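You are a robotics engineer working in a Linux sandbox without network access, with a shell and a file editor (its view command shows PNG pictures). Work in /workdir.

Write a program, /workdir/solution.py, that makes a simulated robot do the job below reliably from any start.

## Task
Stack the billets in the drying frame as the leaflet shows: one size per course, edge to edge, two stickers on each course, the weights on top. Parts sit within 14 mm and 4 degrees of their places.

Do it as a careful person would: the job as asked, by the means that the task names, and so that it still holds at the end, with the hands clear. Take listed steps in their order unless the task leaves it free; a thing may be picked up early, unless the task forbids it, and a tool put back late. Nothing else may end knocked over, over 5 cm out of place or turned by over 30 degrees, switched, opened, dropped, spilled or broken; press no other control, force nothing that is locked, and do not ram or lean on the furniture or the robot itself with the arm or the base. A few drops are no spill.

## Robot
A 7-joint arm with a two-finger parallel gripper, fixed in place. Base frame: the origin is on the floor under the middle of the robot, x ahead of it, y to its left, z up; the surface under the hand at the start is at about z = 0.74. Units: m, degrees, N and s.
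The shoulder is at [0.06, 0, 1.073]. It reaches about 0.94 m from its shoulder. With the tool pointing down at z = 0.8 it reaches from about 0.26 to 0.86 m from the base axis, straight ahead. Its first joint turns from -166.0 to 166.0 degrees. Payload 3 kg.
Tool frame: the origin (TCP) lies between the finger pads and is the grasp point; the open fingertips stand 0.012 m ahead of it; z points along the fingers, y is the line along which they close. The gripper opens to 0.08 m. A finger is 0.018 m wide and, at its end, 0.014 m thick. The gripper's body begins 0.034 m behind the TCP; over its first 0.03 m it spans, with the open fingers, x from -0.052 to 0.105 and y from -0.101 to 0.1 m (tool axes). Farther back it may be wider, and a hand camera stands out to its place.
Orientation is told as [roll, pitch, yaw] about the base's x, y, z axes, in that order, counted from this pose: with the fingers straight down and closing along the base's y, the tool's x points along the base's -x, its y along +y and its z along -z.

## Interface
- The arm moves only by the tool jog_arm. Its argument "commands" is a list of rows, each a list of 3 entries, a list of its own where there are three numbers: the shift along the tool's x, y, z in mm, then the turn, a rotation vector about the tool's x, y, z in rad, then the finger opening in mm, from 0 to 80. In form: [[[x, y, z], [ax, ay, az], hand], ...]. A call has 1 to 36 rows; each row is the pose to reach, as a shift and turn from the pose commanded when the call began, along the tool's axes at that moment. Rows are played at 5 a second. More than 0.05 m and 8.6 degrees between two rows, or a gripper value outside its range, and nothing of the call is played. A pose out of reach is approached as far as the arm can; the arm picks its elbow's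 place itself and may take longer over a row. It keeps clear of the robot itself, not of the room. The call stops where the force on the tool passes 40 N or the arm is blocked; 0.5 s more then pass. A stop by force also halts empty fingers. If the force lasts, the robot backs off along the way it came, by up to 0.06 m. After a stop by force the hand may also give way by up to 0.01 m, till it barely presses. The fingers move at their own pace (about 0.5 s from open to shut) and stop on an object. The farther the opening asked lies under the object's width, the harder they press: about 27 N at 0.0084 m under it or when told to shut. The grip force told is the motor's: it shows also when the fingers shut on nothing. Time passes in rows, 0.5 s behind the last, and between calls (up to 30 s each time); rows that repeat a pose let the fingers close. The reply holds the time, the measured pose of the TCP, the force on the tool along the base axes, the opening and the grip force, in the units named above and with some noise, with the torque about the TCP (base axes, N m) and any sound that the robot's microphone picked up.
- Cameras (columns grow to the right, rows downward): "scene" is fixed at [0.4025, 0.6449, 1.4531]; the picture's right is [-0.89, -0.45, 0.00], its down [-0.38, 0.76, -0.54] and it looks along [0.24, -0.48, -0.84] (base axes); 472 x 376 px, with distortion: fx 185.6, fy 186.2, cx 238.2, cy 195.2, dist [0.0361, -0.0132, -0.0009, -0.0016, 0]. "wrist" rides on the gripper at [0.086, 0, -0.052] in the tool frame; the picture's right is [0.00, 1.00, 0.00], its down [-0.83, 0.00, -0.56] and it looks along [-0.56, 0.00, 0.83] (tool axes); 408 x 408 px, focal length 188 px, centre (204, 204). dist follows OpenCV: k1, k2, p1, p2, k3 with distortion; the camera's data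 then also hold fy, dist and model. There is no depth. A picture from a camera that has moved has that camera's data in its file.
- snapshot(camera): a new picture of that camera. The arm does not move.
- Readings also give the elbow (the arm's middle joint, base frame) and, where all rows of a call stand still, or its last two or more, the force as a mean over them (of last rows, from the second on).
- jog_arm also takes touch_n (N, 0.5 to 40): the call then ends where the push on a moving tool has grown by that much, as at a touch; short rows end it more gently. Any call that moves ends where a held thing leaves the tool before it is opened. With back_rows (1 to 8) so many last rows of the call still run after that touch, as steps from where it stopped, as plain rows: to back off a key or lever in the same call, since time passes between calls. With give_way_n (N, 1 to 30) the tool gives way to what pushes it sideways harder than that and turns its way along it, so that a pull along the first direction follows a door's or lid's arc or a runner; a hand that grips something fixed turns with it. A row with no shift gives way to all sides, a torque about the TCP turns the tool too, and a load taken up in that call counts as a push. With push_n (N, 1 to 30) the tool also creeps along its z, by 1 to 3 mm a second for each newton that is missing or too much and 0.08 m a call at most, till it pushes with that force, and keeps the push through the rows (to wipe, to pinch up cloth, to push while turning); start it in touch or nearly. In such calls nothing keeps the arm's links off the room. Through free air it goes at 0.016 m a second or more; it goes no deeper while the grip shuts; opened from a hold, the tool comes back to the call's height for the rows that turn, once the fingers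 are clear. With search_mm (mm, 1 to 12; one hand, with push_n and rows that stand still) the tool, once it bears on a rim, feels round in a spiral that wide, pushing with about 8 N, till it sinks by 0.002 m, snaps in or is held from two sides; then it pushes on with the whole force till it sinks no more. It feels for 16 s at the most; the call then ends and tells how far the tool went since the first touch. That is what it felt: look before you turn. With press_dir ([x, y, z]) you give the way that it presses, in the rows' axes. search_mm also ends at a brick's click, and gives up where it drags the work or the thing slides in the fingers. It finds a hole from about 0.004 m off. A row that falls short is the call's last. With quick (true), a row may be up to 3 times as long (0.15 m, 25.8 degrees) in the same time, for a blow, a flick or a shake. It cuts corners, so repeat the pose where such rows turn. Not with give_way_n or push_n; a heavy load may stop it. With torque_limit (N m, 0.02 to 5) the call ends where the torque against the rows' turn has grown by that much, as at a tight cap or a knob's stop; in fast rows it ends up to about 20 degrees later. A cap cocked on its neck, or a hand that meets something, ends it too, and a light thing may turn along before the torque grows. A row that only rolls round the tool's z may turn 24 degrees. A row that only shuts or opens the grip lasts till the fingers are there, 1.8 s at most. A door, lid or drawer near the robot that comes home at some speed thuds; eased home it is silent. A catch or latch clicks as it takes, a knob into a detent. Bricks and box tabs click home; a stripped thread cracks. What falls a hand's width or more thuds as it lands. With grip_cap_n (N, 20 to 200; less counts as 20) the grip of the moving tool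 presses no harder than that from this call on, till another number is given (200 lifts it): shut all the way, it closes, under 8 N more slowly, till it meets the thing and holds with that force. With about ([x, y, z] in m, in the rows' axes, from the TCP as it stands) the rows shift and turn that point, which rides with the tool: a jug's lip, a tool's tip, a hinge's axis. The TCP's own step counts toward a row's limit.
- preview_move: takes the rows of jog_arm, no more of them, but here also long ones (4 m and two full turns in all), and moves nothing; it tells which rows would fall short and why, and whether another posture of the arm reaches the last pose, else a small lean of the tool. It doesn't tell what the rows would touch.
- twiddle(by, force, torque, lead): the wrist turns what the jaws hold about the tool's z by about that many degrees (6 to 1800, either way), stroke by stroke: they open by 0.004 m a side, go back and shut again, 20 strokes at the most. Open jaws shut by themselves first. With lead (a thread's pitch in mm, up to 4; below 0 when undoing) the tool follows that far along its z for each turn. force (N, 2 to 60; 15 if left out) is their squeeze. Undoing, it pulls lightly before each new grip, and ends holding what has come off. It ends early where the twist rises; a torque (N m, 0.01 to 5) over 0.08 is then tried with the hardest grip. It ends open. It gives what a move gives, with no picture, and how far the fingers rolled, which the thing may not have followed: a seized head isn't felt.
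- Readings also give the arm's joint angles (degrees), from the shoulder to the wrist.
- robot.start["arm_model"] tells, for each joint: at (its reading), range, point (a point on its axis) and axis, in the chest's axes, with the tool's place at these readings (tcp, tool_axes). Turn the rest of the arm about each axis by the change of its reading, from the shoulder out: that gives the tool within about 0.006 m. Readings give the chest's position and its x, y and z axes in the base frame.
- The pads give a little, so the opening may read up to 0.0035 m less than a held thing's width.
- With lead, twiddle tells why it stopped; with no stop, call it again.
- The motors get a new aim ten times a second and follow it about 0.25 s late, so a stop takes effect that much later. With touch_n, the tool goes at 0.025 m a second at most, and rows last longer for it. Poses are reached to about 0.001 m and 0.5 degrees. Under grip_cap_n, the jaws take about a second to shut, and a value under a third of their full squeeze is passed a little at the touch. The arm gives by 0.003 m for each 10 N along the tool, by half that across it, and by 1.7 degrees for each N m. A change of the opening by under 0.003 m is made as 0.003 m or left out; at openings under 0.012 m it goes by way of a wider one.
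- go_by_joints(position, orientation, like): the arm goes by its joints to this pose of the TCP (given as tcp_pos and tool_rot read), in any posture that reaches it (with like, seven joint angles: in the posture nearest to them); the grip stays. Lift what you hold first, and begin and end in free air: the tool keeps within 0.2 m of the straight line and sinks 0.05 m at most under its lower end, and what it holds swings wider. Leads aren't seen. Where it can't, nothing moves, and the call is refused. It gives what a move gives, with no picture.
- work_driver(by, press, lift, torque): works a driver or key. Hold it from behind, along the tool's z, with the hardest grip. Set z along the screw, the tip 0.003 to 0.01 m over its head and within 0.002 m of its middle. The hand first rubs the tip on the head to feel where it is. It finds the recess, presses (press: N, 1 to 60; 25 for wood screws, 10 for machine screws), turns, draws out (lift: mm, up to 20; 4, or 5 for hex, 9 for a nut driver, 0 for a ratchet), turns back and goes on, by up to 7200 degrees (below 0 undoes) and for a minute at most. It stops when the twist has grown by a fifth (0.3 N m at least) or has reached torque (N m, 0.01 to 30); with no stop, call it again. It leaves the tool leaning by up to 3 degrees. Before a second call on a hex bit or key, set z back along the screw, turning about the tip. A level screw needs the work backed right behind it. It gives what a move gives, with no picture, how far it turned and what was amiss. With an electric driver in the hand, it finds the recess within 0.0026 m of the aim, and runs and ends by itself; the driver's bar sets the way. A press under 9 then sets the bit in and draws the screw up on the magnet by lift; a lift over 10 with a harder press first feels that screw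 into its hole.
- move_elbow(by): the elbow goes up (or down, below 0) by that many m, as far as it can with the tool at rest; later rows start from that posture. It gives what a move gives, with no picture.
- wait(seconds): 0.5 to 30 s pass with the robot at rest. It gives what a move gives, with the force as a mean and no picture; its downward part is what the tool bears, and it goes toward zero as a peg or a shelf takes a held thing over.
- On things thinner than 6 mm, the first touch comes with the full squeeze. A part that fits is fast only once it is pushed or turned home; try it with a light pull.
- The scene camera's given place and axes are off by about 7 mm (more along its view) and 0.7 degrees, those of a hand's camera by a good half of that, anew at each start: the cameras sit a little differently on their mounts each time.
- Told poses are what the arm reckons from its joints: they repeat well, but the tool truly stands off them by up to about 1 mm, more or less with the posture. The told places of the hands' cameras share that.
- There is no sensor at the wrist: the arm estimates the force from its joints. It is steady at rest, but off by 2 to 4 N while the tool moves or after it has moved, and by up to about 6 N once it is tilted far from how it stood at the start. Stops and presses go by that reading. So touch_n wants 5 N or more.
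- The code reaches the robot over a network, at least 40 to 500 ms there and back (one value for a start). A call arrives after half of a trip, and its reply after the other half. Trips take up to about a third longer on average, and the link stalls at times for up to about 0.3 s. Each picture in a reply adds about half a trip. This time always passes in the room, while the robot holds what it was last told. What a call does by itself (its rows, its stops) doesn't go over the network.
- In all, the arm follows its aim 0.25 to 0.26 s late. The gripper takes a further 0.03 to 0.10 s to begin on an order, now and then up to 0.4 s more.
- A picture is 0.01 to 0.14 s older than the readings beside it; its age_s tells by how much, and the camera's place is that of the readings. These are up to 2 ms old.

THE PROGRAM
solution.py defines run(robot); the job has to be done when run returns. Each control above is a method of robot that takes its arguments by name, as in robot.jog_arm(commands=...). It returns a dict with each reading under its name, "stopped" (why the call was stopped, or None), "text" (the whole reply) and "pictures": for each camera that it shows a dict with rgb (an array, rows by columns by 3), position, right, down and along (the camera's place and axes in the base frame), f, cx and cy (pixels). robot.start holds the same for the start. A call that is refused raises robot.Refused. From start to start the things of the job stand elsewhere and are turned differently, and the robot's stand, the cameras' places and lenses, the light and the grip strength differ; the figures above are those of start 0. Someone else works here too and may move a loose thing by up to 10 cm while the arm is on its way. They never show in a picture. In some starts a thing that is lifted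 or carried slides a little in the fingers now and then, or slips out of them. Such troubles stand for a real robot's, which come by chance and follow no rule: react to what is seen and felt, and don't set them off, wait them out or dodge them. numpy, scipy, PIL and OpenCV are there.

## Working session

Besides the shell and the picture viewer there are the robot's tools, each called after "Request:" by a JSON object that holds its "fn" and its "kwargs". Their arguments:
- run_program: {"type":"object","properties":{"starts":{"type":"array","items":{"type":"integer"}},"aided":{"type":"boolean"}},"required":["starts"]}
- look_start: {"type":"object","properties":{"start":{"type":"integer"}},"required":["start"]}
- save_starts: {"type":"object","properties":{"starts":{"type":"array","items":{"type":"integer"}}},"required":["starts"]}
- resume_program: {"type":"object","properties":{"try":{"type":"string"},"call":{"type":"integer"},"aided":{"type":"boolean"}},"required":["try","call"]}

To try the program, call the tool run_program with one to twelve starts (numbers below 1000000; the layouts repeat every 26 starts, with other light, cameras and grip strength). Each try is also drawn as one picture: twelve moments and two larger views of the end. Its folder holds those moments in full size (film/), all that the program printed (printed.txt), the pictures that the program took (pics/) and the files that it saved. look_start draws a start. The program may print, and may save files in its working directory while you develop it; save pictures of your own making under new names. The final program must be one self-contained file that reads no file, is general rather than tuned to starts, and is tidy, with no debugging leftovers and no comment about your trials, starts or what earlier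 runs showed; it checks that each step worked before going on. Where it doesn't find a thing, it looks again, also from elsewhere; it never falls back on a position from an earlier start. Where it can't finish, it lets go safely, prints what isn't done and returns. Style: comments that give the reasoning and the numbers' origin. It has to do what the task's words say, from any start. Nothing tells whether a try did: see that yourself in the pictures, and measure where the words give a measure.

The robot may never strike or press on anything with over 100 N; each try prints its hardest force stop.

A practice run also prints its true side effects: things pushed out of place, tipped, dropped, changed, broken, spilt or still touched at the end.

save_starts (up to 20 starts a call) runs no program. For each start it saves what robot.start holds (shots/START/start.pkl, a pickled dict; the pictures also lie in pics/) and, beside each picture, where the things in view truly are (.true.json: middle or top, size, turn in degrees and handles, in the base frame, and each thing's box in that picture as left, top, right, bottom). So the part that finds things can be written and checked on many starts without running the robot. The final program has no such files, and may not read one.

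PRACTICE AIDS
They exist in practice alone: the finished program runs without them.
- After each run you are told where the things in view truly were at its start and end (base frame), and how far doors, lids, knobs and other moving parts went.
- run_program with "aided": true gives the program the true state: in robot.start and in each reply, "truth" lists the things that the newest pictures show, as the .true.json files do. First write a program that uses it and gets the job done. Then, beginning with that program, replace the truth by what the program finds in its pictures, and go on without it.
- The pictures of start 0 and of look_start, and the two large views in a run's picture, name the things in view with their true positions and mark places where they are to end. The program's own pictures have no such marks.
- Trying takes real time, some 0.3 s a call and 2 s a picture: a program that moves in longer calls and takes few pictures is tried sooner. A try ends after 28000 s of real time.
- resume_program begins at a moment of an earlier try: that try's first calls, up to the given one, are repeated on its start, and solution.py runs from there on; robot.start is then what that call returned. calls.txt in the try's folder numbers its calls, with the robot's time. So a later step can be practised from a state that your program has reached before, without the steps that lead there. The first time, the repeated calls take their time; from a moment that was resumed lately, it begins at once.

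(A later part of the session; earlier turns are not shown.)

```bash
cd /workdir && cat src/c_vision.py src/d_find.py
```

```text
# ----------------------------------------------------------------------------------- vision

# The wrist camera's nominal place and axes (right, down, along) in the tool frame.
CAMERA_AT = np.array([0.086, 0.0, -0.0515])
CAMERA_AXES = np.array([[0, -0.8269, -0.5623], [1, 0, 0], [0, -0.5623, 0.8269]])

# Maps of the bench: 2 mm cells, rows along the base's y and columns along its x.
CELL = 0.002
MAP_ORIGIN = np.array([-0.5, -1.2])
MAP_SHAPE = (1200, 900)


def to_cells(points):
    return (np.asarray(points)[..., :2] - MAP_ORIGIN) / CELL


def from_cells(cells):
    return np.asarray(cells) * CELL + MAP_ORIGIN


def fill(image, points, value=1):
    """Fills the convex hull of the points, which are given to a fraction of a pixel."""
    hull = cv2.convexHull(np.round(np.clip(points, -5000, 5000) * 8).astype(np.int32))
    cv2.fillConvexPoly(image, hull, value, shift=3)


def footprints(boxes):
    image = np.zeros(MAP_SHAPE, np.uint8)
    for box in boxes:
        fill(image, to_cells(box.corners()))
    return image > 0


def sample(image, pixels, outside):
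    grid = pixels.reshape(len(pixels), -1, 2).astype(np.float32)
    values = cv2.remap(image, grid, None, cv2.INTER_LINEAR, borderValue=outside)
    return values.reshape(pixels.shape[:-1])


class View:
    """One wrist picture. `mount` corrects the camera's told place and axes, in its own axes."""

    def __init__(self, picture, opening, mount):
        red, green, blue = picture["rgb"].astype(np.float32).transpose(2, 0, 1)
        # Everything on the bench is warmer than its blue top. The difference gives the sharpest
        # edges; the ratio is the same in shade and in light.
        self.warmth = red - blue
        self.tint = cv2.GaussianBlur(100 * (red - blue) / (red + blue + 40), (0, 0), 0.5)
        self.yellow = 100 * (2 * green - red - blue) / (red + green + blue + 60)
        # Red against the bench's own blue: about 1 on wood and 0.2 on steel.
        self.light = np.minimum(red / np.percentile(blue[self.tint <= np.percentile(self.tint, 15)], 50), 1)
        self.colours = [red, green, blue]
        self.focal = picture["f"]
        self.middle = np.array([picture["cx"], picture["cy"]]) - 0.5
        self.told_eye = np.array(picture["position"])
        told = np.column_stack([picture["right"], picture["down"], picture["along"]])
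        self.told_axes = Rotation.from_matrix(told).as_matrix()
        axes = self.told_axes @ CAMERA_AXES.T
        self.tool = Box(self.told_eye - axes @ CAMERA_AT, axes, (0, 0, 0))
        self.opening = opening
        self.set_mount(mount)

    def set_mount(self, mount):
        self.eye = self.told_eye + self.told_axes @ mount[:3]
        self.axes = self.told_axes @ Rotation.from_rotvec(mount[3:]).as_matrix()

    def project(self, points):
        local = (points - self.eye) @ self.axes
        return local[..., :2] / np.maximum(local[..., 2:], 1e-3) * self.focal + self.middle

    def hidden(self, boxes=()):
        """Pixels that the hand or one of the boxes covers."""
        half = self.opening / 2
        hand = [self.tool.inside(0, 0, -0.043, size=(0.066, 0.2, 0.022))]
        for side in (-1, 1):
            hand.append(self.tool.inside(0, side * (half + 0.007), 0, size=(0.03, 0.026, 0.036)))
            hand.append(self.tool.inside(0, side * (half + 0.018), -0.022, size=(0.03, 0.03, 0.036)))
        image = np.zeros(self.tint.shape, np.uint8)
        for box in [*hand, *boxes]:
            fill(image, self.project(box.corners()))
        return image

    def from_above(self, image, height):
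        """The image laid on the map at this height; NaN where it is seen too flatly or not at all."""
        lens = np.array([[self.focal, 0, self.middle[0]], [0, self.focal, self.middle[1]], [0, 0, 1]])
        plane = np.column_stack([(CELL, 0, 0), (0, CELL, 0), (*MAP_ORIGIN, height) - self.eye])
        laid = cv2.warpPerspective(image, lens @ self.axes.T @ plane, MAP_SHAPE[::-1],
                                   flags=cv2.INTER_LINEAR | cv2.WARP_INVERSE_MAP, borderValue=np.nan)
        near = np.zeros(MAP_SHAPE, np.uint8)
        radius = int(1.5 * (self.eye[2] - height) / CELL)
        cv2.circle(near, tuple(int(v) for v in to_cells(self.eye)), radius, 1, -1)
        laid[near == 0] = np.nan
        return laid


def maps(views, feature, boxes=(), heights=(0.004, 0.011)):
    """A feature as each view sees it at these heights over the bench, but for what the boxes hide."""
    for view in views:
        image = np.where(view.hidden(boxes), np.nan, getattr(view, feature)).astype(np.float32)
        for height in heights:
            yield view.from_above(image, TABLE + height)


def carve(*arguments, **options):
    """The least value that any view sees at each cell of the map.

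    A part hides the blue behind it in some views only, so the least tint leaves its footprint.
    Two heights within the thinnest part trim both its near and its far side.
    """
    return functools.reduce(np.fmin, maps(*arguments, **options))


def blend(*arguments, **options):
    """The mean over the views at each cell of the map: it evens out glare and the arm's shadow."""
    total = count = 0
    for laid in maps(*arguments, **options):
        total, count = total + np.nan_to_num(laid), count + np.isfinite(laid)
    return (total / np.maximum(count, 1)).astype(np.float32)


def outline(box, eye):
    """Points 8 mm apart on the edges that bound the box as the eye sees it, with their axes.

    The points are given in half sizes of the box.
    """
    seen = box.local(eye) / (box.size / 2)
    points, along = [], []
    for k in range(3):
        i, j = (k + 1) % 3, (k + 2) % 3
        steps = np.linspace(-1, 1, max(int(box.size[k] / 0.008), 2) + 1)[1:-1]
        for a, b in itertools.product((-1, 1), repeat=2):
            if (a * seen[i] > 1) != (b * seen[j] > 1):
                edge = np.empty((len(steps), 3))
                edge[:, i], edge[:, j], edge[:, k] = a, b, steps
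                points.append(edge)
                along += [k] * len(steps)
    return np.vstack(points), np.array(along)


def find_edges(view, box, others, reach):
    """Seeks the step from warm to blue within `reach` pixels of the box's outline.

    Returns, for each outline point in plain view: its place on the box, the pixel of the step,
    the outward normal and whether there is a step at all.
    """
    local, along = outline(box, view.eye)
    points = box.at(local)
    pixels = view.project(points)
    tangent = view.project(points + 1e-3 * box.axes.T[along]) - pixels
    tangent /= np.linalg.norm(tangent, axis=1, keepdims=True) + 1e-9
    normal = tangent[:, ::-1] * (1, -1)
    inward = view.project(box.at(local * np.eye(3)[along]))
    normal *= np.sign(((pixels - inward) * normal).sum(1))[:, None]

    def across(steps):
        return pixels[:, None] + np.asarray(steps)[:, None] * normal[:, None]

    steps = np.arange(-reach - 1, reach + 1.01, 0.5)
    profile = np.mean([sample(view.warmth, across(steps) + k * tangent[:, None], np.nan) for k in (-1.5, 0, 1.5)], axis=0)
    covered = sample(view.hidden(others).astype(np.float32), across([-2, 0, 2, 3.5]), 1).max(1)
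    plain = (covered < 0.1) & np.isfinite(profile).all(1) & ((points - view.eye) @ view.axes[:, 2] > 0.02)
    drop = np.nan_to_num(profile[:, :-4] - profile[:, 4:])
    best = np.clip(drop.argmax(1), 1, drop.shape[1] - 2)
    before, peak, after = (drop[np.arange(len(best)), best + d] for d in (-1, 0, 1))
    offset = steps[best + 2] + 0.25 * (before - after) / np.minimum(before - 2 * peak + after, -1e-6)
    offset += 0.4  # the shade at a thing's foot puts the step this far inside its true outline
    # 5 grey levels stand out of the grain; scratches and shadows dim the blue by less than a fifth.
    blue = -np.nan_to_num(profile[np.arange(len(best)), best + 4])
    found = (peak > np.maximum(5, 0.2 * blue)) & (peak >= before) & (peak >= after)
    return local[plain], (pixels + offset[:, None] * normal)[plain], normal[plain], found[plain]


def fit_edges(views, build, start, others, reaches):
    """Adjusts the numbers from which `build` makes boxes till their outlines lie on the edges.

    Returns the numbers and, for each outline point in plain view, its miss in pixels and whether
    it lies on an end.
    """
    numbers = np.array(start, float)
    for reach in reaches:
        boxes = build(numbers)
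        edges = [(view, i, *find_edges(view, box, boxes[:i] + boxes[i + 1:] + others, reach))
                 for view in views for i, box in enumerate(boxes)]
        found = np.concatenate([edge[5] for edge in edges] + [np.zeros(0, bool)])
        if found.sum() < 12:
            return numbers, np.array([np.inf]), np.array([False])

        def misses(trial):
            boxes = build(trial)
            return np.concatenate([
                ((view.project(boxes[i].at(local)) - pixels) * normal).sum(1)
                for view, i, local, pixels, normal, _ in edges])

        # The weak pull towards the start holds what the edges in view leave open.
        numbers = least_squares(lambda trial: np.r_[misses(trial)[found], 20 * (trial - start)], numbers,
                                loss="cauchy", f_scale=reach / 5, x_scale=1e-3, max_nfev=15).x
    ends = np.concatenate([abs(edge[2][:, 0]) == 1 for edge in edges])
    return numbers, np.where(found, abs(misses(numbers)), np.inf), ends


BLUE = -24  # the bench's tint is -35 to -50, that of all else over -15
LEAST_PATCH = 300  # cells; a quarter of a sticker


def largest_patch(mask, join):
    """Map points of the largest patch in the mask; gaps up to `join` wide do not part it."""
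    width = int(join / CELL) + 1
    mask = cv2.morphologyEx(mask.astype(np.uint8), cv2.MORPH_OPEN, np.ones((3, 3)))
    count, labels = cv2.connectedComponents(cv2.dilate(mask, np.ones((width, width))))
    if count < 2:
        return np.zeros((0, 2))
    largest = np.bincount(labels[mask > 0]).argmax()
    return from_cells(np.argwhere((labels == largest) & (mask > 0))[:, ::-1])


def enclose(points):
    """The smallest flat rectangle round the points."""
    (x, y), size, angle = cv2.minAreaRect(points.astype(np.float32))
    return flat(x, y, np.radians(angle), size)


def find_bench(tint):
    """The bench top as a flat box whose x points away from the robot, or None."""
    blue = largest_patch(tint < BLUE, join=0)
    if len(blue) * CELL ** 2 < 0.15:
        return None
    seen = enclose(blue)
    ahead = min(seen.yaw + np.arange(4) * np.pi / 2, key=lambda yaw: -seen.centre @ turn("z", yaw)[:, 0])
    axes = turn("z", ahead)
    local = blue @ axes[:2, :2]
    rim = 0.005  # the blue is worn off at least this far all round
    (front, right), left = local.min(0) - rim, local[:, 1].max() + rim
    x, y, _ = axes @ (front + BENCH[0] / 2, (left + right) / 2, 0)
    return flat(x, y, ahead, (BENCH[0], left - right))


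def find_frame(views):
    """The frame to about a centimetre and a quarter turn, or None."""
    yellow = largest_patch(carve(views, "yellow", heights=[0.015]) > 4, join=0.03)  # wood and bench stay under 0
    if len(yellow) < 100:
        return None
    seen = enclose(yellow)
    return flat(*seen.centre[:2], seen.yaw) if np.all(abs(seen.size[:2] - 0.24) < 0.04) else None


def calibrate(views, rough):
    """Fits the frame's pose and the camera's mount together. Returns both and the share of hits.

    The frame is nearly square, so both quarter turns are tried: only one puts the high bearers
    where the pictures show them.
    """
    def build(numbers):
        for view in views:
            view.set_mount(numbers[3:])
        return frame_pieces(flat(*numbers[:3]))

    fits = []
    for yaw in (rough.yaw, rough.yaw + np.pi / 2):
        numbers = np.r_[rough.centre[:2], yaw, np.zeros(6)]
        for reaches in ((12, 8), (5, 3, 2.5)):
            posts = [post.grown(0.003) for post in frame_posts(flat(*numbers[:3]))]
            numbers, misses, _ = fit_edges(views, build, numbers, posts, reaches)
        fits.append((flat(*numbers[:3]), numbers[3:], np.mean(misses < 1)))
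    return max(fits, key=lambda fit: fit[2])


def leaflet_box(x, y, yaw):
    """The board whose lower edge has its middle at x, y."""
    axes = turn("z", yaw) @ turn("y", LEAFLET_LEAN - np.pi / 2)
    return Box((x, y, TABLE) + axes[:, 0] * LEAFLET[0] / 2, axes, (*LEAFLET, 0.004))


def find_leaflet(views, bench, tint):
    """The leaflet's board, or None. Its foot is the nearest broad band on the bench with no blue."""
    cells = np.argwhere(footprints([bench.inside(0.18, 0, 0, size=(0.36, 1.0, 0))]))[:, ::-1]
    depth = (from_cells(cells) - bench.centre[:2]) @ bench.axes[:2, 0]
    gain = np.full(MAP_SHAPE, -1, np.float32)
    gain[cells[:, 1], cells[:, 0]] = np.where(tint[cells[:, 1], cells[:, 0]] > BLUE, 1 - 2 * depth, -1)
    _, band = max((best_cover(gain, cells, bench.yaw + swing, (0.08, LEAFLET[1], 0))
                   for swing in np.radians(np.arange(-20, 21))), key=lambda cover: cover[0])
    foot = band.point(-0.04, 0, 0)
    near = [view for view in views if np.linalg.norm((view.eye - foot)[:2]) < 0.5]
    numbers, *_ = fit_edges(near, lambda n: [leaflet_box(*n)], (*foot[:2], band.yaw), [], (6, 3))
    # A part beside the foot can draw the band sideways, so the side edges are sought along it.
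    board = leaflet_box(*numbers)
    aside = max((step * board.axes[:, 1] for step in np.arange(-0.1, 0.1, 0.005)),
                key=lambda by: sum(find_edges(view, board.shifted(by), [], 3)[3].sum() for view in near))
    numbers, misses, _ = fit_edges(near, lambda n: [leaflet_box(*n)], numbers + (*aside[:2], 0), [], (5, 3))
    return leaflet_box(*numbers) if np.mean(misses < 1.5) > 0.5 else None


def patches(mask):
    contours = cv2.findContours(mask, cv2.RETR_EXTERNAL, cv2.CHAIN_APPROX_NONE)[0]
    return [contour for contour in contours if cv2.contourArea(contour) > LEAST_PATCH]


def propose_parts(tint, light, ground, wanted):
    """Rough boxes of the wanted kinds that cover the patches on the open ground which are not blue."""
    ground = ground & np.isfinite(tint)
    over = np.nan_to_num(tint - np.median(tint[ground & (tint < BLUE)]))
    # An edge lies halfway between the blue and the part beside it. Shaded gaps between parts read
    # up to 15 over the plain blue, the black weights 25 or more.
    level = np.maximum(cv2.blur(cv2.dilate(over, np.ones((9, 9))), (3, 3)), 22)
    filled = ((over > 0.55 * level) & ground).astype(np.uint8)
    filled = cv2.morphologyEx(filled, cv2.MORPH_OPEN, np.ones((4, 4)))
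    # Steel is what is dark (0.6 at most, with its sheen) over a patch larger than any knot in the wood.
    steel = np.zeros_like(filled)
    cv2.drawContours(steel, patches(cv2.morphologyEx(filled & (light < 0.78), cv2.MORPH_OPEN, np.ones((6, 6)))), -1, 1, -1)
    wood = cv2.morphologyEx(filled & (cv2.dilate(steel, np.ones((3, 3))) == 0), cv2.MORPH_OPEN, np.ones((4, 4)))
    boxes = []
    for dark, contour in [(dark, contour) for dark, mask in ((True, steel), (False, wood)) for contour in patches(mask)]:
        # A box gains by this patch and loses by blue; hidden ground and other patches hardly count.
        gain = np.where(ground, np.clip(3 * (over / level - 0.5), -1, -0.1), -0.1).astype(np.float32)
        cv2.drawContours(gain, [contour], 0, 1, -1)
        kinds = [kind for kind in wanted if (kind == "weight") == dark]
        corners = cv2.approxPolyDP(contour, 3, True)[:, 0]
        yaws = [np.arctan2(*side[::-1]) for side in corners - np.roll(corners, 1, 0) if np.hypot(*side) > 25]
        yaws += [enclose(from_cells(contour[:, 0])).yaw + k * np.pi / 2 for k in (0, 1)]
        while kinds:
            gain[footprints([box.grown(0.004) for box in boxes]) & (gain > 0)] = -0.1
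            score, box = max((best_cover(gain, contour[:, 0], yaw, SIZES[kind], kind)
                              for yaw in yaws for kind in kinds), key=lambda cover: cover[0])
            if score < LEAST_PATCH:
                break
            boxes.append(box)
    return boxes


def best_cover(gain, cells, yaw, size, kind=None):
    """The box of this size and direction, near these cells, that holds the most gain."""
    axes = turn("z", yaw)[:2, :2]
    span = [int(round(length / CELL)) for length in size[:2]]
    corner = (cells @ axes).min(0) - span
    shape = (cells @ axes).max(0) + span - corner
    turned = cv2.warpAffine(gain, np.c_[axes, axes @ corner], tuple(int(n) for n in shape),
                            flags=cv2.INTER_LINEAR | cv2.WARP_INVERSE_MAP)
    _, score, _, place = cv2.minMaxLoc(cv2.boxFilter(turned, -1, span, normalize=False))
    return score, Box.lying(*from_cells(axes @ (corner + place)), yaw, size, kind)


def nearest_views(views, box, count=6):
    return sorted(views, key=lambda view: np.linalg.norm(view.project(box.centre) - (204, 150))
                  + 300 * np.linalg.norm(view.eye - box.centre))[:count]


def refit(views, part, others, reaches=(5, 2.5)):
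    """The part moved in its plane to where the pictures show it, and the share of hits.

    A part that lies off along its length still shows its sides, so an end in view has to show too.
    """
    def build(numbers):
        return [Box((*numbers[:2], part.centre[2]), turn("z", numbers[2]), part.size, part.kind)]

    numbers, misses, ends = fit_edges(views, build, (*part.centre[:2], part.yaw), others, reaches)
    no_end = ends.sum() > 2 and misses[ends].min() > 2
    return build(numbers)[0], 0 if no_end else np.mean(misses < 1.5)


def classify(views, rough, others):
    """The part that a rough box stands for, by its measured size. It may lie on its side."""
    numbers, *_ = fit_edges(views, lambda n: [Box.lying(*n[:3], n[3:])],
                           (*rough.centre[:2], rough.yaw, *rough.size), others, (6, 4, 2.5))
    # Widths are measured to 1 mm, heights to 2 mm and lengths, with an end hidden, to 10 mm.
    poses = [(kind, size) for kind, (length, width, height) in SIZES.items()
             if (kind == "weight") == (rough.kind == "weight")
             for size in ((length, width, height), (length, height, width))]
    kind, size = min(poses, key=lambda pose: np.linalg.norm((numbers[3:] - pose[1]) / (10, 1, 2)))
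    return refit(views, Box.lying(*numbers[:3], size, kind), others, (3, 2.5))


def find_parts(views, ground, fixed, wanted):
    """The parts that lie flat on the open ground; `wanted` counts how many of each kind there are."""
    tint, light = carve(views, "tint", fixed), blend(views, "light", fixed, [0.014])
    parts = []
    # A later round looks at what is left over, for the kinds that are still missing.
    for _ in range(3):
        missing = wanted - Counter(part.kind for part in parts)
        if not missing:
            break
        rough = propose_parts(tint, light, ground & ~footprints([part.grown(0.005) for part in parts]), missing)
        for box in rough:
            others = fixed + parts + [other for other in rough if other is not box]
            part, hits = classify(nearest_views(views, box), box, others)
            if hits > 0.7 and gap([part], parts) > -0.004:
                parts.append(part)
    return parts
```

```bash
cd /workdir && cat src/e_arm.py src/f_bench.py
```

```text
# ---------------------------------------------------------------------------------- the arm

SHOULDER = np.array([0.06, 0.0, 1.073])
COLUMN = Box(SHOULDER - 0.2 * UP, np.eye(3), (0.18, 0.22, 0.7))  # the robot's own first links
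FINGERS_DOWN = np.diag([-1.0, 1.0, -1.0])
OPEN = 0.08
TIP = 0.0127  # the fingertips stand this far ahead of the TCP
FINGER = 0.0145  # a finger's thickness over its first 17 mm
CRUISE = 0.99  # at this TCP height a held billet passes 40 mm over the posts


class Trouble(Exception):
    """A step did not go as planned, so the bench has to be looked at anew."""


class Pose(Box):
    """A pose of the TCP. The camera looks along the heading; a positive pitch lifts it."""

    def __init__(self, centre, heading, pitch=0.0, roll=0.0):
        axes = turn("z", heading) @ turn("y", pitch) @ turn("x", roll) @ FINGERS_DOWN
        super().__init__(centre, axes, (0, 0, 0))
        self.heading, self.pitch, self.roll = heading, pitch, roll

    def shifted(self, by):
        return Pose(self.centre + by, self.heading, self.pitch, self.roll)

    def at_height(self, z):
        return self.shifted(UP * (z - self.centre[2]))

    def polar(self):
        """Radius and bearing about the first joint, height, twist of the wrist, pitch and roll."""
        x, y, _ = self.centre - SHOULDER
        bearing = np.arctan2(y, x)
        twist = wrap(self.heading - bearing - np.pi / 4) + np.pi / 4  # 45 degrees is the last joint's middle
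        return np.array([np.hypot(x, y), bearing, self.centre[2], twist, self.pitch, self.roll])

    @classmethod
    def from_polar(cls, radius, bearing, z, twist, pitch, roll):
        centre = (SHOULDER[0] + radius * np.cos(bearing), radius * np.sin(bearing), z)
        return cls(centre, bearing + twist, pitch, roll)

    def along_with(self, old, new):
        """The pose that stands to the new box as this one stands to the old. Both lie level."""
        swing = new.yaw - old.yaw
        centre = new.centre + turn("z", swing) @ (self.centre - old.centre)
        return Pose(centre, self.heading + swing, self.pitch, self.roll)

    def wrist(self, towards=SHOULDER):
        """Where the fifth and sixth joints meet: 0.207 up the tool and 0.088 towards the arm."""
        x, y, _ = self.local(towards)
        return self.point(*(0.088 / np.hypot(x, y) * np.array([x, y])), -0.207)

    def forearm(self):
        """Boxes round the wrist and the forearm, with the elbow up. They bulge 0.13 to the left."""
        span = SHOULDER - self.wrist()
        # The upper arm is 0.327 long and the forearm 0.393; its axis passes 12 degrees over the elbow.
        stretch = np.linalg.norm(span)
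        rise = np.arccos(min((stretch ** 2 + 0.393 ** 2 - 0.327 ** 2) / (2 * stretch * 0.393), 1)) + np.radians(12)
        back = np.cos(rise) * unit(span) + np.sin(rise) * unit(UP - unit(span) * unit(span)[2])
        wrist = self.wrist(self.wrist() + back)
        left = unit(cross(self.axes[:, 2], back))
        level = unit(cross(left, UP))
        housing = Box(wrist + 0.037 * left, np.column_stack([level, left, cross(level, left)]), (0, 0, 0))
        link = Box(housing.centre + 0.22 * back, np.column_stack([back, left, cross(back, left)]), (0.32, 0.186, 0.1))
        # The housing is round, 0.104 across.
        return [link] + [housing.inside(0, 0, 0, size=(long, 0.186, high)) for long, high in ((0.04, 0.104), (0.08, 0.076))]

    def reachable(self):
        # Stretched, the wrist is 0.719 from the shoulder, and the last joint turns 164 degrees each way.
        radius, _, _, twist, _, _ = self.polar()
        return (np.linalg.norm(self.wrist() - SHOULDER) < 0.713 and radius > 0.2
                and abs(twist - np.pi / 4) < np.radians(158))

    def fingers(self, opening):
        # Thickness and span along the tool's z of the tip, the bend and the root.
        shape = [(FINGER, -0.005, TIP), (0.019, -0.012, -0.005), (0.027, -0.034, -0.012)]
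        return [self.inside(0, side * (opening + thick) / 2, (z0 + z1) / 2, size=(0.019, thick, z1 - z0))
                for side in (-1, 1) for thick, z0, z1 in shape]

    def body(self):
        """The gripper behind its fingers, the camera with its bracket, and the arm's last links."""
        # Span along x, half width along y and span along z.
        shape = [(-0.021, 0.021, 0.101, -0.105, -0.034), (-0.032, 0.032, 0.07, -0.105, -0.034),
                 (-0.052, 0, 0.018, -0.09, -0.043), (0, 0.105, 0.015, -0.1, -0.04),
                 (-0.046, 0.046, 0.046, -0.29, -0.105)]
        boxes = [self.inside((x0 + x1) / 2, 0, (z0 + z1) / 2, size=(x1 - x0, 2 * half, z1 - z0))
                 for x0, x1, half, z0, z1 in shape]
        return boxes + self.forearm()


class Arm:
    """Moves the tool through poses of the base frame, each time from where it is measured to be."""

    def __init__(self, robot):
        self.robot = robot
        self.opening = OPEN
        self.held = None  # a box in the tool's frame
        self.read(robot.start)

    def read(self, reply):
        roll, pitch, heading = np.radians(reply["tool_rot"])
        self.pose = Pose(reply["tcp_pos"], heading, pitch, roll)
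        self.finger_gap = reply["finger_gap"]
        self.reply = reply

    def take(self, part):
        """From now on the part rides with the tool."""
        self.held = Box(self.pose.local(part.centre), self.pose.axes.T @ part.axes, part.size, part.kind)

    def carried(self, pose):
        """The held part, if any, as it would lie with the tool at this pose."""
        held = self.held
        return [Box(pose.point(*held.centre), pose.axes @ held.axes, held.size, held.kind)] if held else []

    def jog(self, poses, **options):
        """One call. Returns why it was stopped, if it was."""
        rows = [[(1000 * self.pose.local(pose.centre)).tolist(),
                 Rotation.from_matrix(self.pose.axes.T @ pose.axes).as_rotvec().tolist(),
                 1000 * self.opening] for pose in poses]
        self.read(self.robot.jog_arm(commands=rows, **options))
        return self.reply["stopped"]

    def follow(self, path):
        """Runs through closely spaced poses in free air and checks that the arm got there."""
        path = path + path[-1:]  # a row at rest lets the arm settle
        while path:
            # A row's turn is a rotation vector from the call's first pose: keep it under a half turn.
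            turns = [Rotation.from_matrix(self.pose.axes.T @ pose.axes).magnitude() for pose in path[:36]]
            count = next((i for i, angle in enumerate(turns) if angle > 2.9), len(turns))
            stopped = self.jog(path[:count])
            if stopped or np.linalg.norm(self.pose.centre - path[count - 1].centre) > 0.012:
                raise Trouble(stopped or "the arm fell short")
            path = path[count:]

    def line(self, goal):
        self.follow(spaced([self.pose, goal], straight=True))

    def feel(self, goal, force=6, step=0.0025):
        """Creeps straight to the goal. Returns whether something stopped the tool on the way."""
        start = self.pose
        count = int(np.linalg.norm(goal.centre - start.centre) / step) + 1
        path = [goal.shifted((start.centre - goal.centre) * (1 - k / count)) for k in range(1, count + 1)] + [goal]
        return any(self.jog(path[k:k + 36], touch_n=force) for k in range(0, len(path), 36))

    def set_opening(self, opening):
        self.opening = float(np.clip(opening, 0, OPEN))
        self.jog([self.pose] * 2)


def spaced(corners, straight=False, step=0.04):
    """Poses from corner to corner, a row apart, with a gentle start and end.

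    The way runs round the first joint, or straight. Rows may be 0.05 and 8.6 degrees apart.
    """
    if straight:
        first = corners[0]
        keys = np.array([[*pose.centre, first.heading + wrap(pose.heading - first.heading), pose.pitch, pose.roll]
                         for pose in corners])
    else:
        keys = np.array([pose.polar() for pose in corners])
    fine = np.vstack([np.linspace(a, b, 40, endpoint=False) for a, b in zip(keys, keys[1:])] + [keys[-1:]])

    def pose_of(key):
        return Pose(key[:3], *key[3:]) if straight else Pose.from_polar(*key)

    poses = [pose_of(key) for key in fine]
    turns = Rotation.from_matrix([a.axes.T @ b.axes for a, b in zip(poses, poses[1:])]).magnitude()
    shifts = np.linalg.norm(np.diff([pose.centre for pose in poses], axis=0), axis=1)
    rows = np.r_[0, np.cumsum(np.maximum(shifts / step, turns / np.radians(7.5)))]
    pace = np.ones(int(rows[-1]) + 3)
    pace[[0, -1]], pace[[1, -2]] = 0.3, 0.7
    marks = np.cumsum(pace) / pace.sum() * rows[-1]
    return [pose_of(key) for key in np.column_stack([np.interp(marks, rows, column) for column in fine.T])]


# -------------------------------------------------------------------------- looking round


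class Workplace:
    """What is known of the bench, and the moves that look at it."""

    def __init__(self, robot):
        self.robot = robot
        self.arm = Arm(robot)
        self.mount = np.zeros(6)
        self.bench = self.leaflet = self.frame = None
        self.loose = []
        self.stack = []

    def room(self):
        """The leaflet, and the walls that stand 0.06 behind the bench and 0.08 from its ends."""
        if not self.bench:
            return []
        walls = [self.bench.inside(BENCH[0] / 2 + 0.06 + 0.05, 0, 0.4, size=(0.1, 2, 1))]
        walls += [self.bench.inside(0, side * (self.bench.size[1] / 2 + 0.075 + 0.05), 0.4, size=(2, 0.1, 1))
                  for side in (-1, 1)]
        return walls + ([self.leaflet] if self.leaflet else [])

    def fixtures(self):
        return self.room() + frame_posts(self.frame) + frame_pieces(self.frame)

    def clutter(self):
        """What hides the blue round a loose part: the fixtures, the stack, and the bench's worn rim."""
        depth, width = self.bench.size[:2] / 2 - 0.025
        rims = [self.bench.inside(-depth - 0.1, 0, 0, size=(0.2, 2, 0))]
        rims += [self.bench.inside(0, side * (width + 0.1), 0, size=(1, 0.2, 0)) for side in (-1, 1)]
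        posts = [post.grown(0.003) for post in frame_posts(self.frame)]
        return rims + posts + frame_pieces(self.frame) + self.stack + [self.leaflet]

    def holds(self, part):
        """Whether the part lies wholly on the bench."""
        return np.all(abs(self.bench.local(part.corners())[:, :2]) < self.bench.size[:2] / 2)

    def travel(self, goal):
        """Goes up, over and down to the goal; the way bends towards the robot where the room is tight."""
        def clear(pose):
            held = self.arm.carried(pose)
            return pose.reachable() and gap(pose.body() + held, self.room()) > 0.02 and gap(held, [COLUMN]) > 0.02

        start = self.arm.pose
        height = max(CRUISE, min(start.centre[2], goal.centre[2]))
        over = [pose.at_height(max(height, pose.centre[2])) for pose in (start, goal)]
        if not all(map(clear, spaced(over)[2:-2])):
            over[1:1] = [Pose.from_polar(0.45, *pose.polar()[1:]) for pose in over]
        self.arm.follow(spaced([start, *over, goal]))

    def look(self):
        return View(self.robot.snapshot(camera="wrist")["pictures"]["wrist"], self.arm.finger_gap, self.mount)

    def look_from(self, poses):
        """Pictures from those of the poses that the arm can safely take."""
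        views = []
        for pose in poses:
            if pose.reachable() and gap(pose.body() + pose.fingers(OPEN), self.room()) > 0.03:
                self.travel(pose)
                views.append(self.look())
        return views

    def sweep(self):
        """Pictures along an arc close round the robot, to both sides till the bench ends."""
        views = []
        for side, first in ((1, 0), (-1, 1)):
            for count in range(first, 6):  # beyond 110 degrees the arm meets its own stand
                views += self.look_from([Pose.from_polar(0.42, side * count * np.radians(22), 1.01, 0, 0.35, 0)])
                if np.mean(views[-1].tint[:200] < BLUE) < 0.12:
                    break
        return views

    def look_round_frame(self, frame):
        bearing = Pose(frame.centre, 0).polar()[1]
        return self.look_from([Pose((*frame.centre[:2], 1.0), bearing + np.radians(twist))
                               for twist in (-90, 0, 90, 175)])

    def ring(self, radius, pitch, step, phase=0.0):
        """Poses on an arc about the robot, as far as it lies over the bench, starting at the nearer end."""
        poses = [Pose.from_polar(radius, bearing, 1.015, 0, pitch, 0)
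                 for bearing in np.arange(-2.4, 2.4, step) + phase * step]
        poses = [pose for pose in poses if np.all(abs(self.bench.local(pose.centre)[:2]) < self.bench.size[:2] / 2 + 0.04)]
        here = self.arm.pose.polar()[1]
        return poses if abs(poses[0].polar()[1] - here) < abs(poses[-1].polar()[1] - here) else poses[::-1]

    def ground(self):
        """The map's cells where a loose part can be told from the bench: not its worn rim, not the fixtures."""
        behind_leaflet = flat(*self.leaflet.point(0.03, 0, 0)[:2], self.leaflet.yaw, (0.18, 0.5))
        return footprints([self.bench.grown((-0.02, -0.02, 0))]) & \
            ~footprints([behind_leaflet, *[piece.grown(0.005) for piece in frame_pieces(self.frame)]])

    def first_survey(self):
        views = self.sweep()
        self.bench = find_bench(carve(views, "tint"))
        rough = find_frame(views)
        close = self.look_round_frame(rough)
        near = [view for view in views if np.linalg.norm((view.eye - rough.centre)[:2]) < 0.33]
        self.frame, self.mount, hits = calibrate(close + near, rough)
        views += close + self.look_from(self.ring(0.63, 0.2, 0.25))
        for view in views:
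            view.set_mount(self.mount)
        tint = carve(views, "tint")
        self.bench = find_bench(tint)
        self.leaflet = find_leaflet(views, self.bench, tint)
        fixed = [post.grown(0.003) for post in frame_posts(self.frame)] + frame_pieces(self.frame) + [self.leaflet]
        wanted = sum((Counter({kind: count}) for kind, count in LAYERS), Counter())
        self.loose = find_parts(views, self.ground(), fixed, wanted)
        if self.frame.axes[:, 1] @ self.bench.axes[:, 0] < 0:
            self.frame = flat(*self.frame.centre[:2], self.frame.yaw + np.pi)
        note("survey", hits, dict(wanted - Counter(p.kind for p in self.loose)))  # DEV

    def resurvey(self):
        views = self.look_from(self.ring(0.42, 0.35, 0.38)) + self.look_from(self.ring(0.63, 0.2, 0.25))
        fixed = [post.grown(0.003) for post in frame_posts(self.frame)] + frame_pieces(self.frame) + [self.leaflet] + self.stack
        wanted = Counter(part.kind for part in places(self.frame)[len(self.stack):])
        before = self.loose
        self.loose = find_parts(views, self.ground() & ~footprints(self.stack), fixed, wanted)
        keep("resurvey", views, before, self.stack)  # DEV
        note("resurvey", dict(wanted - Counter(p.kind for p in self.loose)), [(p.kind, p.centre[:2] * 1e3, p.size[2] * 1e3) for p in self.loose if min([np.linalg.norm(p.centre - q.centre) for q in before] + [1]) > 0.006])  # DEV
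```

```bash
cd /workdir && cat src/g_plan.py src/h_work.py
```

```text
# --------------------------------------------------------------------------------- planning

RISE = 0.25 * UP  # the hand comes straight down to a part and leaves straight up
STILL = np.zeros(3)
SLACK = 0.003  # least room between an open finger and the part
# Leaning this far, the camera sees the end of a held sticker or the hole of a held weight.
SHOWING = np.radians(22)
PITCHES = [0, SHOWING, *np.radians([7, 14, 30, -7, -14])]  # at -21 degrees the camera meets the part
PRESS_PITCHES = np.radians([0, 12, -12, 25, -28, 38])  # and at -35 the bench


class Move(NamedTuple):
    """The hand, so far open, meets the part at `pose` and drags, carries or stacks it to `goal`."""
    action: str
    part: Box
    pose: Pose
    opening: float
    goal: Box = None

    @property
    def shift(self):
        """The hand's way along the bench."""
        return self.goal.centre - self.part.centre if self.action == "drag" else STILL

    def room(self, boxes):
        """For each box, the room beyond the safe margin as the hand comes down, shifts and goes up."""
        legs = [(self.pose, RISE)]
        if self.shift.any():
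            legs += [(self.pose, self.shift), (self.pose.shifted(self.shift), RISE)]
        return np.min([np.minimum(gaps(pose.fingers(self.opening), boxes, way) - 0.0015,
                                  gaps(pose.body(), boxes, way) - 0.005) for pose, way in legs], axis=0)

    def possible(self, fixed):
        ends = (self.pose, self.pose.at_height(CRUISE), self.pose.shifted(self.shift))
        return all(pose.reachable() for pose in ends) and self.room(fixed).min() > 0

    def for_part(self, part):
        """The same move for a part that lies elsewhere."""
        return self._replace(part=part, pose=self.pose.along_with(self.part, part))

    def put(self, goal, fixed):
        """This grip as it sets the part down at the goal, either way round; or None."""
        puts = [self.for_part(goal.facing(goal.yaw + half)) for half in (0, np.pi)]
        puts.sort(key=lambda put: abs(put.pose.polar()[3] - np.pi / 4))
        return next((put for put in puts if put.possible(fixed)), None)


def grips(part, fixed, pitches=PITCHES, offsets=(0, -0.5, 0.5, -1, 1)):
    """Ways to grip a part across its width and lift it, the plainest first."""
    if gap([part.grown(-0.003)], fixed, RISE) < 0:
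        return
    # Off its middle a part turns in the pads at about 0.15 N m; the full offsets load them by 0.08.
    offsets = np.multiply(offsets, {"weight": 0.012, "sticker": 0.07}.get(part.kind, 0.055))
    # The tips go down beside the part as far as they are thin, and keep 2 mm off what it lies on.
    tips = part.top - min(part.size[2] - 0.002, 0.017)
    for offset, pitch in sorted(itertools.product(offsets, pitches), key=lambda o: 12 * abs(o[0]) + abs(o[1])):
        for heading in (part.yaw, part.yaw + np.pi):
            x, y, _ = part.centre + direction(heading) * (offset + 0.006 * np.sin(pitch))
            pose = Pose((x, y, tips + TIP * np.cos(pitch) + 0.0095 * abs(np.sin(pitch))), heading, pitch)
            move = Move("carry", part, pose, part.size[1] + 2 * SLACK)
            if move.possible(fixed):
                yield move


def drags(part, shift, fixed):
    """Ways to shift a part with the fingertips pressed on its top: the pads grip better than the bench.

    Two open tips along the part keep it from turning. Lengthwise, shut tips near an end do as well.
    """
    across = unit(shift) @ part.axes[:, 1]
    touches = [(OPEN, offset, swing) for offset in (0, -0.03, 0.03) for swing in (90, -90)]
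    if abs(across) < 0.1:
        end = np.sign(shift @ part.axes[:, 0]) * (part.size[0] / 2 - 0.025)
        touches += itertools.product([0], (end, -end), range(0, 360, 45))
    for pitch, (opening, offset, swing) in itertools.product(PRESS_PITCHES, touches):
        hand = Pose((0, 0, 0), part.yaw + np.radians(swing), pitch)
        # The tips' lowest edge presses behind the part's middle line, so that the part does not roll.
        spot = part.point(offset, -0.003 * across, part.size[2] / 2)
        move = Move("drag", part, hand.shifted(spot - hand.point(-0.009 * np.sign(pitch), 0, TIP)), opening,
                    part.shifted(shift))
        if move.possible(fixed):
            yield move


def first(count, items):
    return list(itertools.islice(items, count))


class Planner:
    """Chooses the next move. Parts are moved aside or early only where the job calls for it."""

    def __init__(self, place):
        self.place = place
        self.places = places(place.frame)
        self.now = self.fixed(len(place.stack))
        self.at_end = self.fixed(len(self.places))

    def fixed(self, count):
        """All that stays where it is, with so many parts stacked. A course shifts as it is laid."""
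        return self.place.fixtures() + [box.grown((0.004, 0.012, 0)) for box in self.places[:count]]

    def next_move(self, landing):
        """Rescues what the next part of the stack would hem in, else fetches that part."""
        loose = sorted(self.place.loose, key=lambda part: np.linalg.norm(part.centre - SHOULDER))
        after = self.fixed(len(self.place.stack) + 1)
        hemmed = [part for part in loose if not any(grips(part, self.at_end))]
        urgent = [part for part in hemmed if self.hardship(part, after) > min(self.hardship(part, self.now), 2)]
        wanted = sorted((part for part in loose if part.kind == landing.kind),
                        key=lambda part: (part not in urgent, part not in hemmed))
        for part in urgent:
            move = self.fetch([part], landing) if part in wanted[:1] else self.put_aside(part)
            if move:
                return move
        return self.fetch(wanted, landing)

    def hardship(self, part, fixed):
        """0 if the part is easy to get, more for a longer drag first. Only wood drags easily."""
        for level, longest in enumerate((0 if part.kind == "weight" else 0.06, 0.11, 0.2)):
            if any(self.ways(part, fixed, longest)):
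                return level
        return 3

    def shifts(self, part, fixed, longest):
        """Straight ways along which the part itself can slide, the shortest first."""
        for length in np.arange(0.03, longest, 0.025):
            for angle in np.radians([90, -90, 0, 180, 45, -45, 135, -135]):
                shift = length * direction(part.yaw + angle)
                if self.place.holds(part.shifted(shift)) and gap([part.grown(-0.003)], fixed, shift) > 0:
                    yield shift

    def ways(self, part, fixed, longest=0.2):
        """Lists of moves that end with a grip on the part, whatever other loose parts are in the way."""
        for grip in grips(part, fixed):
            yield [grip]
        for shift in self.shifts(part, fixed, longest):
            # A drag falls up to 12 mm short, and the grip has to work from there too.
            then = [grip for grip in grips(part.shifted(shift), fixed, PITCHES[:3], [0])
                    if grip.for_part(grip.part.shifted(-0.012 * unit(shift))).possible(fixed)]
            yield from map(list, itertools.product(first(2 if then else 0, drags(part, shift, fixed)), then))

    def detours(self, part):
        """Ways that take two drags."""
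        for shift in self.shifts(part, self.now, 0.14):
            for drag in first(1, drags(part, shift, self.now)):
                yield from ([drag, *way] for way in first(3, self.ways(drag.goal, self.now, 0.11)))

    def blockers(self, way, parts=None):
        """The loose parts, or those given, that are in this way."""
        others = [part for part in parts or self.place.loose if part is not way[0].part]
        room = way[-1].room(others)
        for drag in way[:-1]:
            room = np.min([room - 0.004, drag.room(others), gaps([drag.part.grown(-0.003)], others, drag.shift),
                           gaps([drag.goal], others) - 0.003], axis=0)
        return [part for part, left in zip(others, room) if left < 0]

    def stacks(self, grip, landing):
        """Whether this grip also serves to set the part down on the stack."""
        shows = grip.pose.pitch == SHOWING and abs(grip.part.local(grip.pose.centre)[0]) < 0.004
        return (shows or grip.part.kind in BILLETS) and grip.put(landing, self.place.fixtures())

    def fetch(self, parts, landing):
        """The first move towards stacking one of the parts: at once, after a drag, or with a new grip."""
        for longest, part in itertools.product((0, 0.11), parts):
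            for way in self.ways(part, self.now, longest):
                if self.stacks(way[-1], landing) and not self.blockers(way):
                    return way[0] if len(way) > 1 else way[0]._replace(action="stack", goal=landing)
        return next(filter(None, map(self.put_aside, parts)), None)

    def put_aside(self, part, waiting=()):
        """The first move towards bringing the part to a good spot, clear of the ways that wait for it."""
        blocked, spots = {}, self.free_spots(part, waiting)
        others = [other for other in self.place.loose if other is not part]
        for way in self.ways(part, self.now) if any(self.ways(part, self.now)) else first(9, self.detours(part)):
            blockers = self.blockers(way)
            if blockers:
                blocked.setdefault(tuple(blockers), way)
            elif len(way) > 1 and (spots or self.is_good(way[0].goal, others, waiting)):
                return way[0]
            elif len(way) == 1:
                for spot in spots:
                    if way[0].put(spot, self.now + others):
                        return way[0]._replace(goal=spot)
        for blockers in sorted(blocked, key=len)[:3 if len(waiting) < 2 else 0]:
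            if not any(way[0].part in blockers for way in waiting):
                for blocker in blockers:
                    move = self.put_aside(blocker, [*waiting, blocked[blockers]])
                    if move:
                        return move
        return None

    def is_good(self, spot, others, waiting):
        """Whether a part could be stacked from this spot at any time, and would block no waiting way."""
        return (not any(self.blockers(way, [spot]) for way in waiting) and
                any(grips(spot, self.at_end + others, [0] if spot.kind in BILLETS else [SHOWING], [0])))

    def free_spots(self, part, waiting):
        """The best few good spots for the part."""
        place = self.place
        others = [other for other in place.loose if other is not part]
        taken = footprints([*others, *[move.part for way in waiting for move in way], place.leaflet, *frame_pieces(place.frame), *self.places])
        free = cv2.distanceTransform((footprints([place.bench]) & ~taken).astype(np.uint8), cv2.DIST_L2, 5) * CELL
        radius, bearing, yaw = (grid.ravel() for grid in np.meshgrid(
            np.arange(0.3, 0.78, 0.02), np.arange(-1.8, 1.8, 0.012), place.bench.yaw + np.arange(12) * np.pi / 12))
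        middles = SHOULDER[:2] + radius[:, None] * np.c_[np.cos(bearing), np.sin(bearing)]
        # The room round 11 points of the part's middle line.
        lines = np.linspace(-1, 1, 11)[:, None, None] * (part.size[0] - part.size[1]) / 2 * np.c_[np.cos(yaw), np.sin(yaw)]
        columns, rows = np.clip(to_cells(middles + lines).astype(int), 0, np.array(MAP_SHAPE[::-1]) - 1).T
        room = free[rows, columns] - part.size[1] / 2
        # A finger needs 21 mm beside the middle. Up to 35 mm all round is better, and so is a spot
        # within easy reach and away from the frame.
        from_frame = np.linalg.norm(middles - place.frame.centre[:2], axis=1)
        order = np.argsort(abs(radius - 0.45) - 20 * np.minimum(room.min(1), 0.035) - 4 * np.minimum(from_frame, 0.3))
        order = order[(room[order, 5] > 0.021) & (room[order].min(1) > 0.008)]
        spots = (Box.lying(*middles[k], yaw[k], part.size, part.kind) for k in order[::len(order) // 200 + 1])
        return first(12, (spot for spot in spots if self.is_good(spot, others, waiting)))


# ---------------------------------------------------------------------------------- stacking

POST_GAP = 2 * POST_Y - POST[0]  # the room for a course between the posts
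FINGER_GAP = 0.018  # a billet is set down this far from its neighbour: a finger and its way to open


class Stacker(Workplace):
    """Carries out the planner's moves."""

    def course(self):
        """The billets of the course that is being laid."""
        kind = places(self.frame)[len(self.stack)].kind
        return [part for part in self.stack if part.kind == kind and kind in BILLETS]

    def landing(self):
        """Where the next part is set down. A course starts at the posts, to leave room for a finger."""
        place = places(self.frame)[len(self.stack)]
        if place.kind not in BILLETS:
            return place
        laid, width = len(self.course()), place.size[1]
        y = -POST_GAP / 2 + 0.002 + (laid + 0.5) * width + (FINGER_GAP if laid else 0.003)
        return place.shifted(self.frame.axes[:, 1] * (y - self.frame.local(place.centre)[1]))

    def lower(self, goal):
        """Goes straight down to the goal, by feel from where anything comes near. Returns how far it stopped short."""
        arm = self.arm
        near = self.fixtures() + self.stack
        hand = goal.fingers(arm.finger_gap) + goal.body() + arm.carried(goal)
        free = next((up for up in np.arange(0.035, 0.25, 0.02) if gap([box.shifted(up * UP) for box in hand], near, RISE) > 0.012), 0.25)
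        if goal.centre[2] + free < arm.pose.centre[2] - 0.01:
            arm.line(goal.shifted(free * UP))
        elif np.linalg.norm((goal.centre - arm.pose.centre)[:2]) > 0.0007:
            arm.line(goal.at_height(arm.pose.centre[2]))
        touched = arm.feel(goal, force=8, step=0.004)
        return arm.pose.centre[2] - goal.centre[2] if touched else 0

    def lift(self):
        """Goes straight up. The first 30 mm are slow, and end whatever press the arm still holds."""
        arm = self.arm
        if arm.pose.centre[2] < CRUISE - 0.04:
            stopped = arm.jog([arm.pose.shifted(up * UP) for up in (0.004, 0.012, 0.022, 0.03)])
            if stopped:
                raise Trouble(stopped)
        arm.line(arm.pose.at_height(max(CRUISE, arm.pose.centre[2])))

    def locate(self, move, least):
        """The move for its part as it is seen now."""
        others = [part for part in self.loose if part is not move.part] + self.clutter()
        view = self.look()
        seen, hits = refit([view], move.part, others, (8, 4, 2.5))
        keep("locate", view, move.part, others)  # DEV
        note(" see", (move.part.local(seen.centre) * 1e3)[:2], np.degrees(wrap(seen.yaw - move.part.yaw)), hits)  # DEV
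        if hits < least:
            raise Trouble(f"a {move.part.kind} is not where it was")
        self.loose[self.loose.index(move.part)] = seen
        return move.for_part(seen)

    def approach(self, move):
        """Brings the hand just over the part. It looks from high up and, as things get moved, again from close by."""
        self.arm.opening = OPEN
        self.travel(move.pose.at_height(CRUISE))
        move = self.locate(move, 0.6)
        if self.lower(move.pose.shifted(0.08 * UP)):
            raise Trouble("the hand met something over the part")
        return self.locate(move, 0.3)

    def pick(self, move):
        move = self.approach(move)
        arm, width = self.arm, move.part.size[1]
        around = [part for part in self.loose if part is not move.part] + self.stack + self.fixtures()
        arm.set_opening(width + 2 * np.clip(gap(move.pose.fingers(width), around, RISE) / 2, SLACK, 0.008))
        if self.lower(move.pose) > 0.002:
            raise Trouble("a finger came down on something")
        arm.set_opening(0)
        note(" grip", arm.finger_gap * 1e3, arm.reply["gripper_force"])  # DEV
        if not -0.0035 < arm.finger_gap - width < 0.002:
            raise Trouble(f"the fingers did not close on the {move.part.kind}")
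        self.loose.remove(move.part)
        arm.take(move.part)
        self.taken = move
        if move.part.kind not in BILLETS: keep("gripped", self.look(), arm.carried(arm.pose)[0], self.stack)  # DEV
        self.lift()
        return move

    def set_down(self, pose):
        """Lowers the held part till it rests, lets go and lifts the hand."""
        arm = self.arm
        if self.lower(pose.shifted(0.004 * UP)) > 0.004 or not arm.feel(pose.shifted(-0.005 * UP), step=0.0015):
            raise Trouble("the part did not come to rest where it should")
        note(" down", (arm.pose.centre - pose.centre) * 1e3)  # DEV
        arm.set_opening(arm.finger_gap + 0.005)
        arm.held = None
        self.lift()

    def carry(self, move):
        put = self.pick(move).put(move.goal, self.fixtures())
        self.travel(put.pose.at_height(CRUISE))
        self.set_down(put.pose)
        self.loose.append(move.goal)

    def drag(self, move):
        arm, shift = self.arm, move.shift
        move = self.approach(move)
        arm.set_opening(move.opening)
        if self.lower(move.pose.shifted(0.004 * UP)) or not arm.feel(move.pose.shifted(-0.005 * UP), step=0.0015):
            raise Trouble(f"the fingers did not meet the {move.part.kind}'s top")
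        note(" top", (arm.pose.centre - move.pose.centre) * 1e3)  # DEV
        start, count = arm.pose, int(np.linalg.norm(shift) / 0.0065) + 1
        path = [start] * 4 + [start.shifted(shift * k / count) for k in range(1, count + 1)]
        arm.jog(path[:34] + path[-1:] * 2, push_n=18 if move.part.kind == "weight" else 8,
                press_dir=(-UP @ start.axes).tolist())
        note(" dragged", (arm.pose.centre - start.centre - shift) * 1e3, arm.reply["wrist_force"], arm.reply["stopped"])  # DEV
        self.loose[self.loose.index(move.part)] = move.part.shifted((arm.pose.centre - start.centre) * (1, 1, 0))
        self.lift()

    def push(self, billet, side, way):
        """A finger, set beside the billet's middle on this side of the frame, pushes it so far across."""
        arm, across = self.arm, side * self.frame.axes[:, 1]
        # Shut fingers are stiffer, but beside the posts only an open hand keeps the camera clear.
        options = []
        for opening in (0, OPEN):
            beside = billet.shifted(across * (billet.size[1] / 2 + 0.007 + 0.014 + opening / 2))
            for grip in sorted(grips(beside, self.room(), [0], [0]), key=lambda grip: abs(grip.pose.polar()[3] - arm.pose.polar()[3])):
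                options.append(Move("drag", beside, grip.pose, opening, beside.shifted(-(way + 0.007) * across)))
        move = next((move for move in options if move.possible(self.room() + frame_posts(self.frame))), None)
        if not move:
            raise Trouble("there is no room to push the billet")
        arm.opening = move.opening
        self.travel(move.pose.at_height(CRUISE))
        if self.lower(move.pose) > 0.003:
            raise Trouble("a finger came down on the stack")
        arm.feel(move.pose.shifted(move.shift), force=12, step=0.002)
        note(" push", (arm.pose.centre - move.pose.shifted(move.shift).centre) @ across * 1e3, np.array(arm.reply["wrist_force"]) @ across, bool(arm.reply["stopped"]))  # DEV
        arm.line(arm.pose.shifted(0.004 * across))
        self.lift()

    def stack_part(self, move):
        arm, landing = self.arm, move.goal
        put = self.pick(move).put(landing, self.fixtures())
        self.travel(put.pose.at_height(CRUISE))
        keep("held", self.look(), arm.carried(arm.pose)[0], self.stack)  # DEV
        if landing.kind in BILLETS:
            # Past the post tops it keeps 8 mm farther from them than where it lands.
            inward = -0.008 * np.sign(self.frame.local(landing.centre)[1]) * self.frame.axes[:, 1]
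            if self.lower(put.pose.shifted(inward + 0.024 * UP)):
                raise Trouble("the billet met something over the stack")
        if landing.kind == "weight":  # DEV
            note(" thread", self.lower(put.pose.shifted(0.021 * UP)), arm.reply["wrist_force"]); keep("thread", self.look(), arm.carried(arm.pose)[0], self.stack)  # DEV
        self.set_down(put.pose)
        course = self.course() + [landing]
        self.stack.append(landing)
        keep("placed", self.look(), landing, self.stack)  # DEV
        if len(course) > 1:
            self.push(landing, 1, FINGER_GAP + 0.0005)
            self.stack[-1] = landing.shifted(-FINGER_GAP * self.frame.axes[:, 1])
        if len(course) == dict(LAYERS)[landing.kind] and landing.kind in BILLETS:
            nominal = places(self.frame)[:len(self.stack)]
            self.push(course[0], -1, (POST_GAP - len(course) * landing.size[1]) / 2 - 0.002)
            self.stack = nominal
            arm.set_opening(OPEN); self.travel(Pose((*self.frame.centre[:2], 1.0), arm.pose.heading, 0.2)); keep("course", self.look(), landing, self.stack)  # DEV

    def work(self):
        self.first_survey()
        while len(self.stack) < len(places(self.frame)):
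            move = Planner(self).next_move(self.landing())
            note(len(self.stack), move.action, move.part.kind[:3], tuple(int(v * 1e3) for v in move.part.centre[:2]), round(np.degrees(move.pose.pitch)), "t%d" % self.arm.reply["clock"])  # DEV
            try:
                {"drag": self.drag, "carry": self.carry, "stack": self.stack_part}[move.action](move)
            except Trouble as trouble:
                note("TROUBLE", str(trouble)[:60], self.arm.pose.centre * 1e3, self.arm.reply["wrist_force"], self.arm.reply["clock"], [k for k in self.arm.reply["text"].split("\n") if "heard" in k or "sound" in k or "reach" in k])  # DEV
                self.recover()

    def recover(self):
        """Frees the hand, puts a held part back where it came from, and maps the bench anew."""
        arm = self.arm
        if arm.held and arm.finger_gap < 0.008:
            arm.held = None
        elif not arm.held and arm.finger_gap > arm.opening + 0.003:
            arm.set_opening(arm.finger_gap + 0.006)
        self.lift()
        if arm.held:
            self.travel(self.taken.pose.at_height(CRUISE))
            self.lower(self.taken.pose)
            arm.set_opening(arm.finger_gap + 0.005)
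            arm.held = None
            self.lift()
        arm.opening = OPEN
        self.resurvey()
        self.troubles = getattr(self, "troubles", 0) + 1  # DEV
        if self.troubles > 5: raise SystemExit  # DEV


def run(robot):
    Stacker(robot).work()
```

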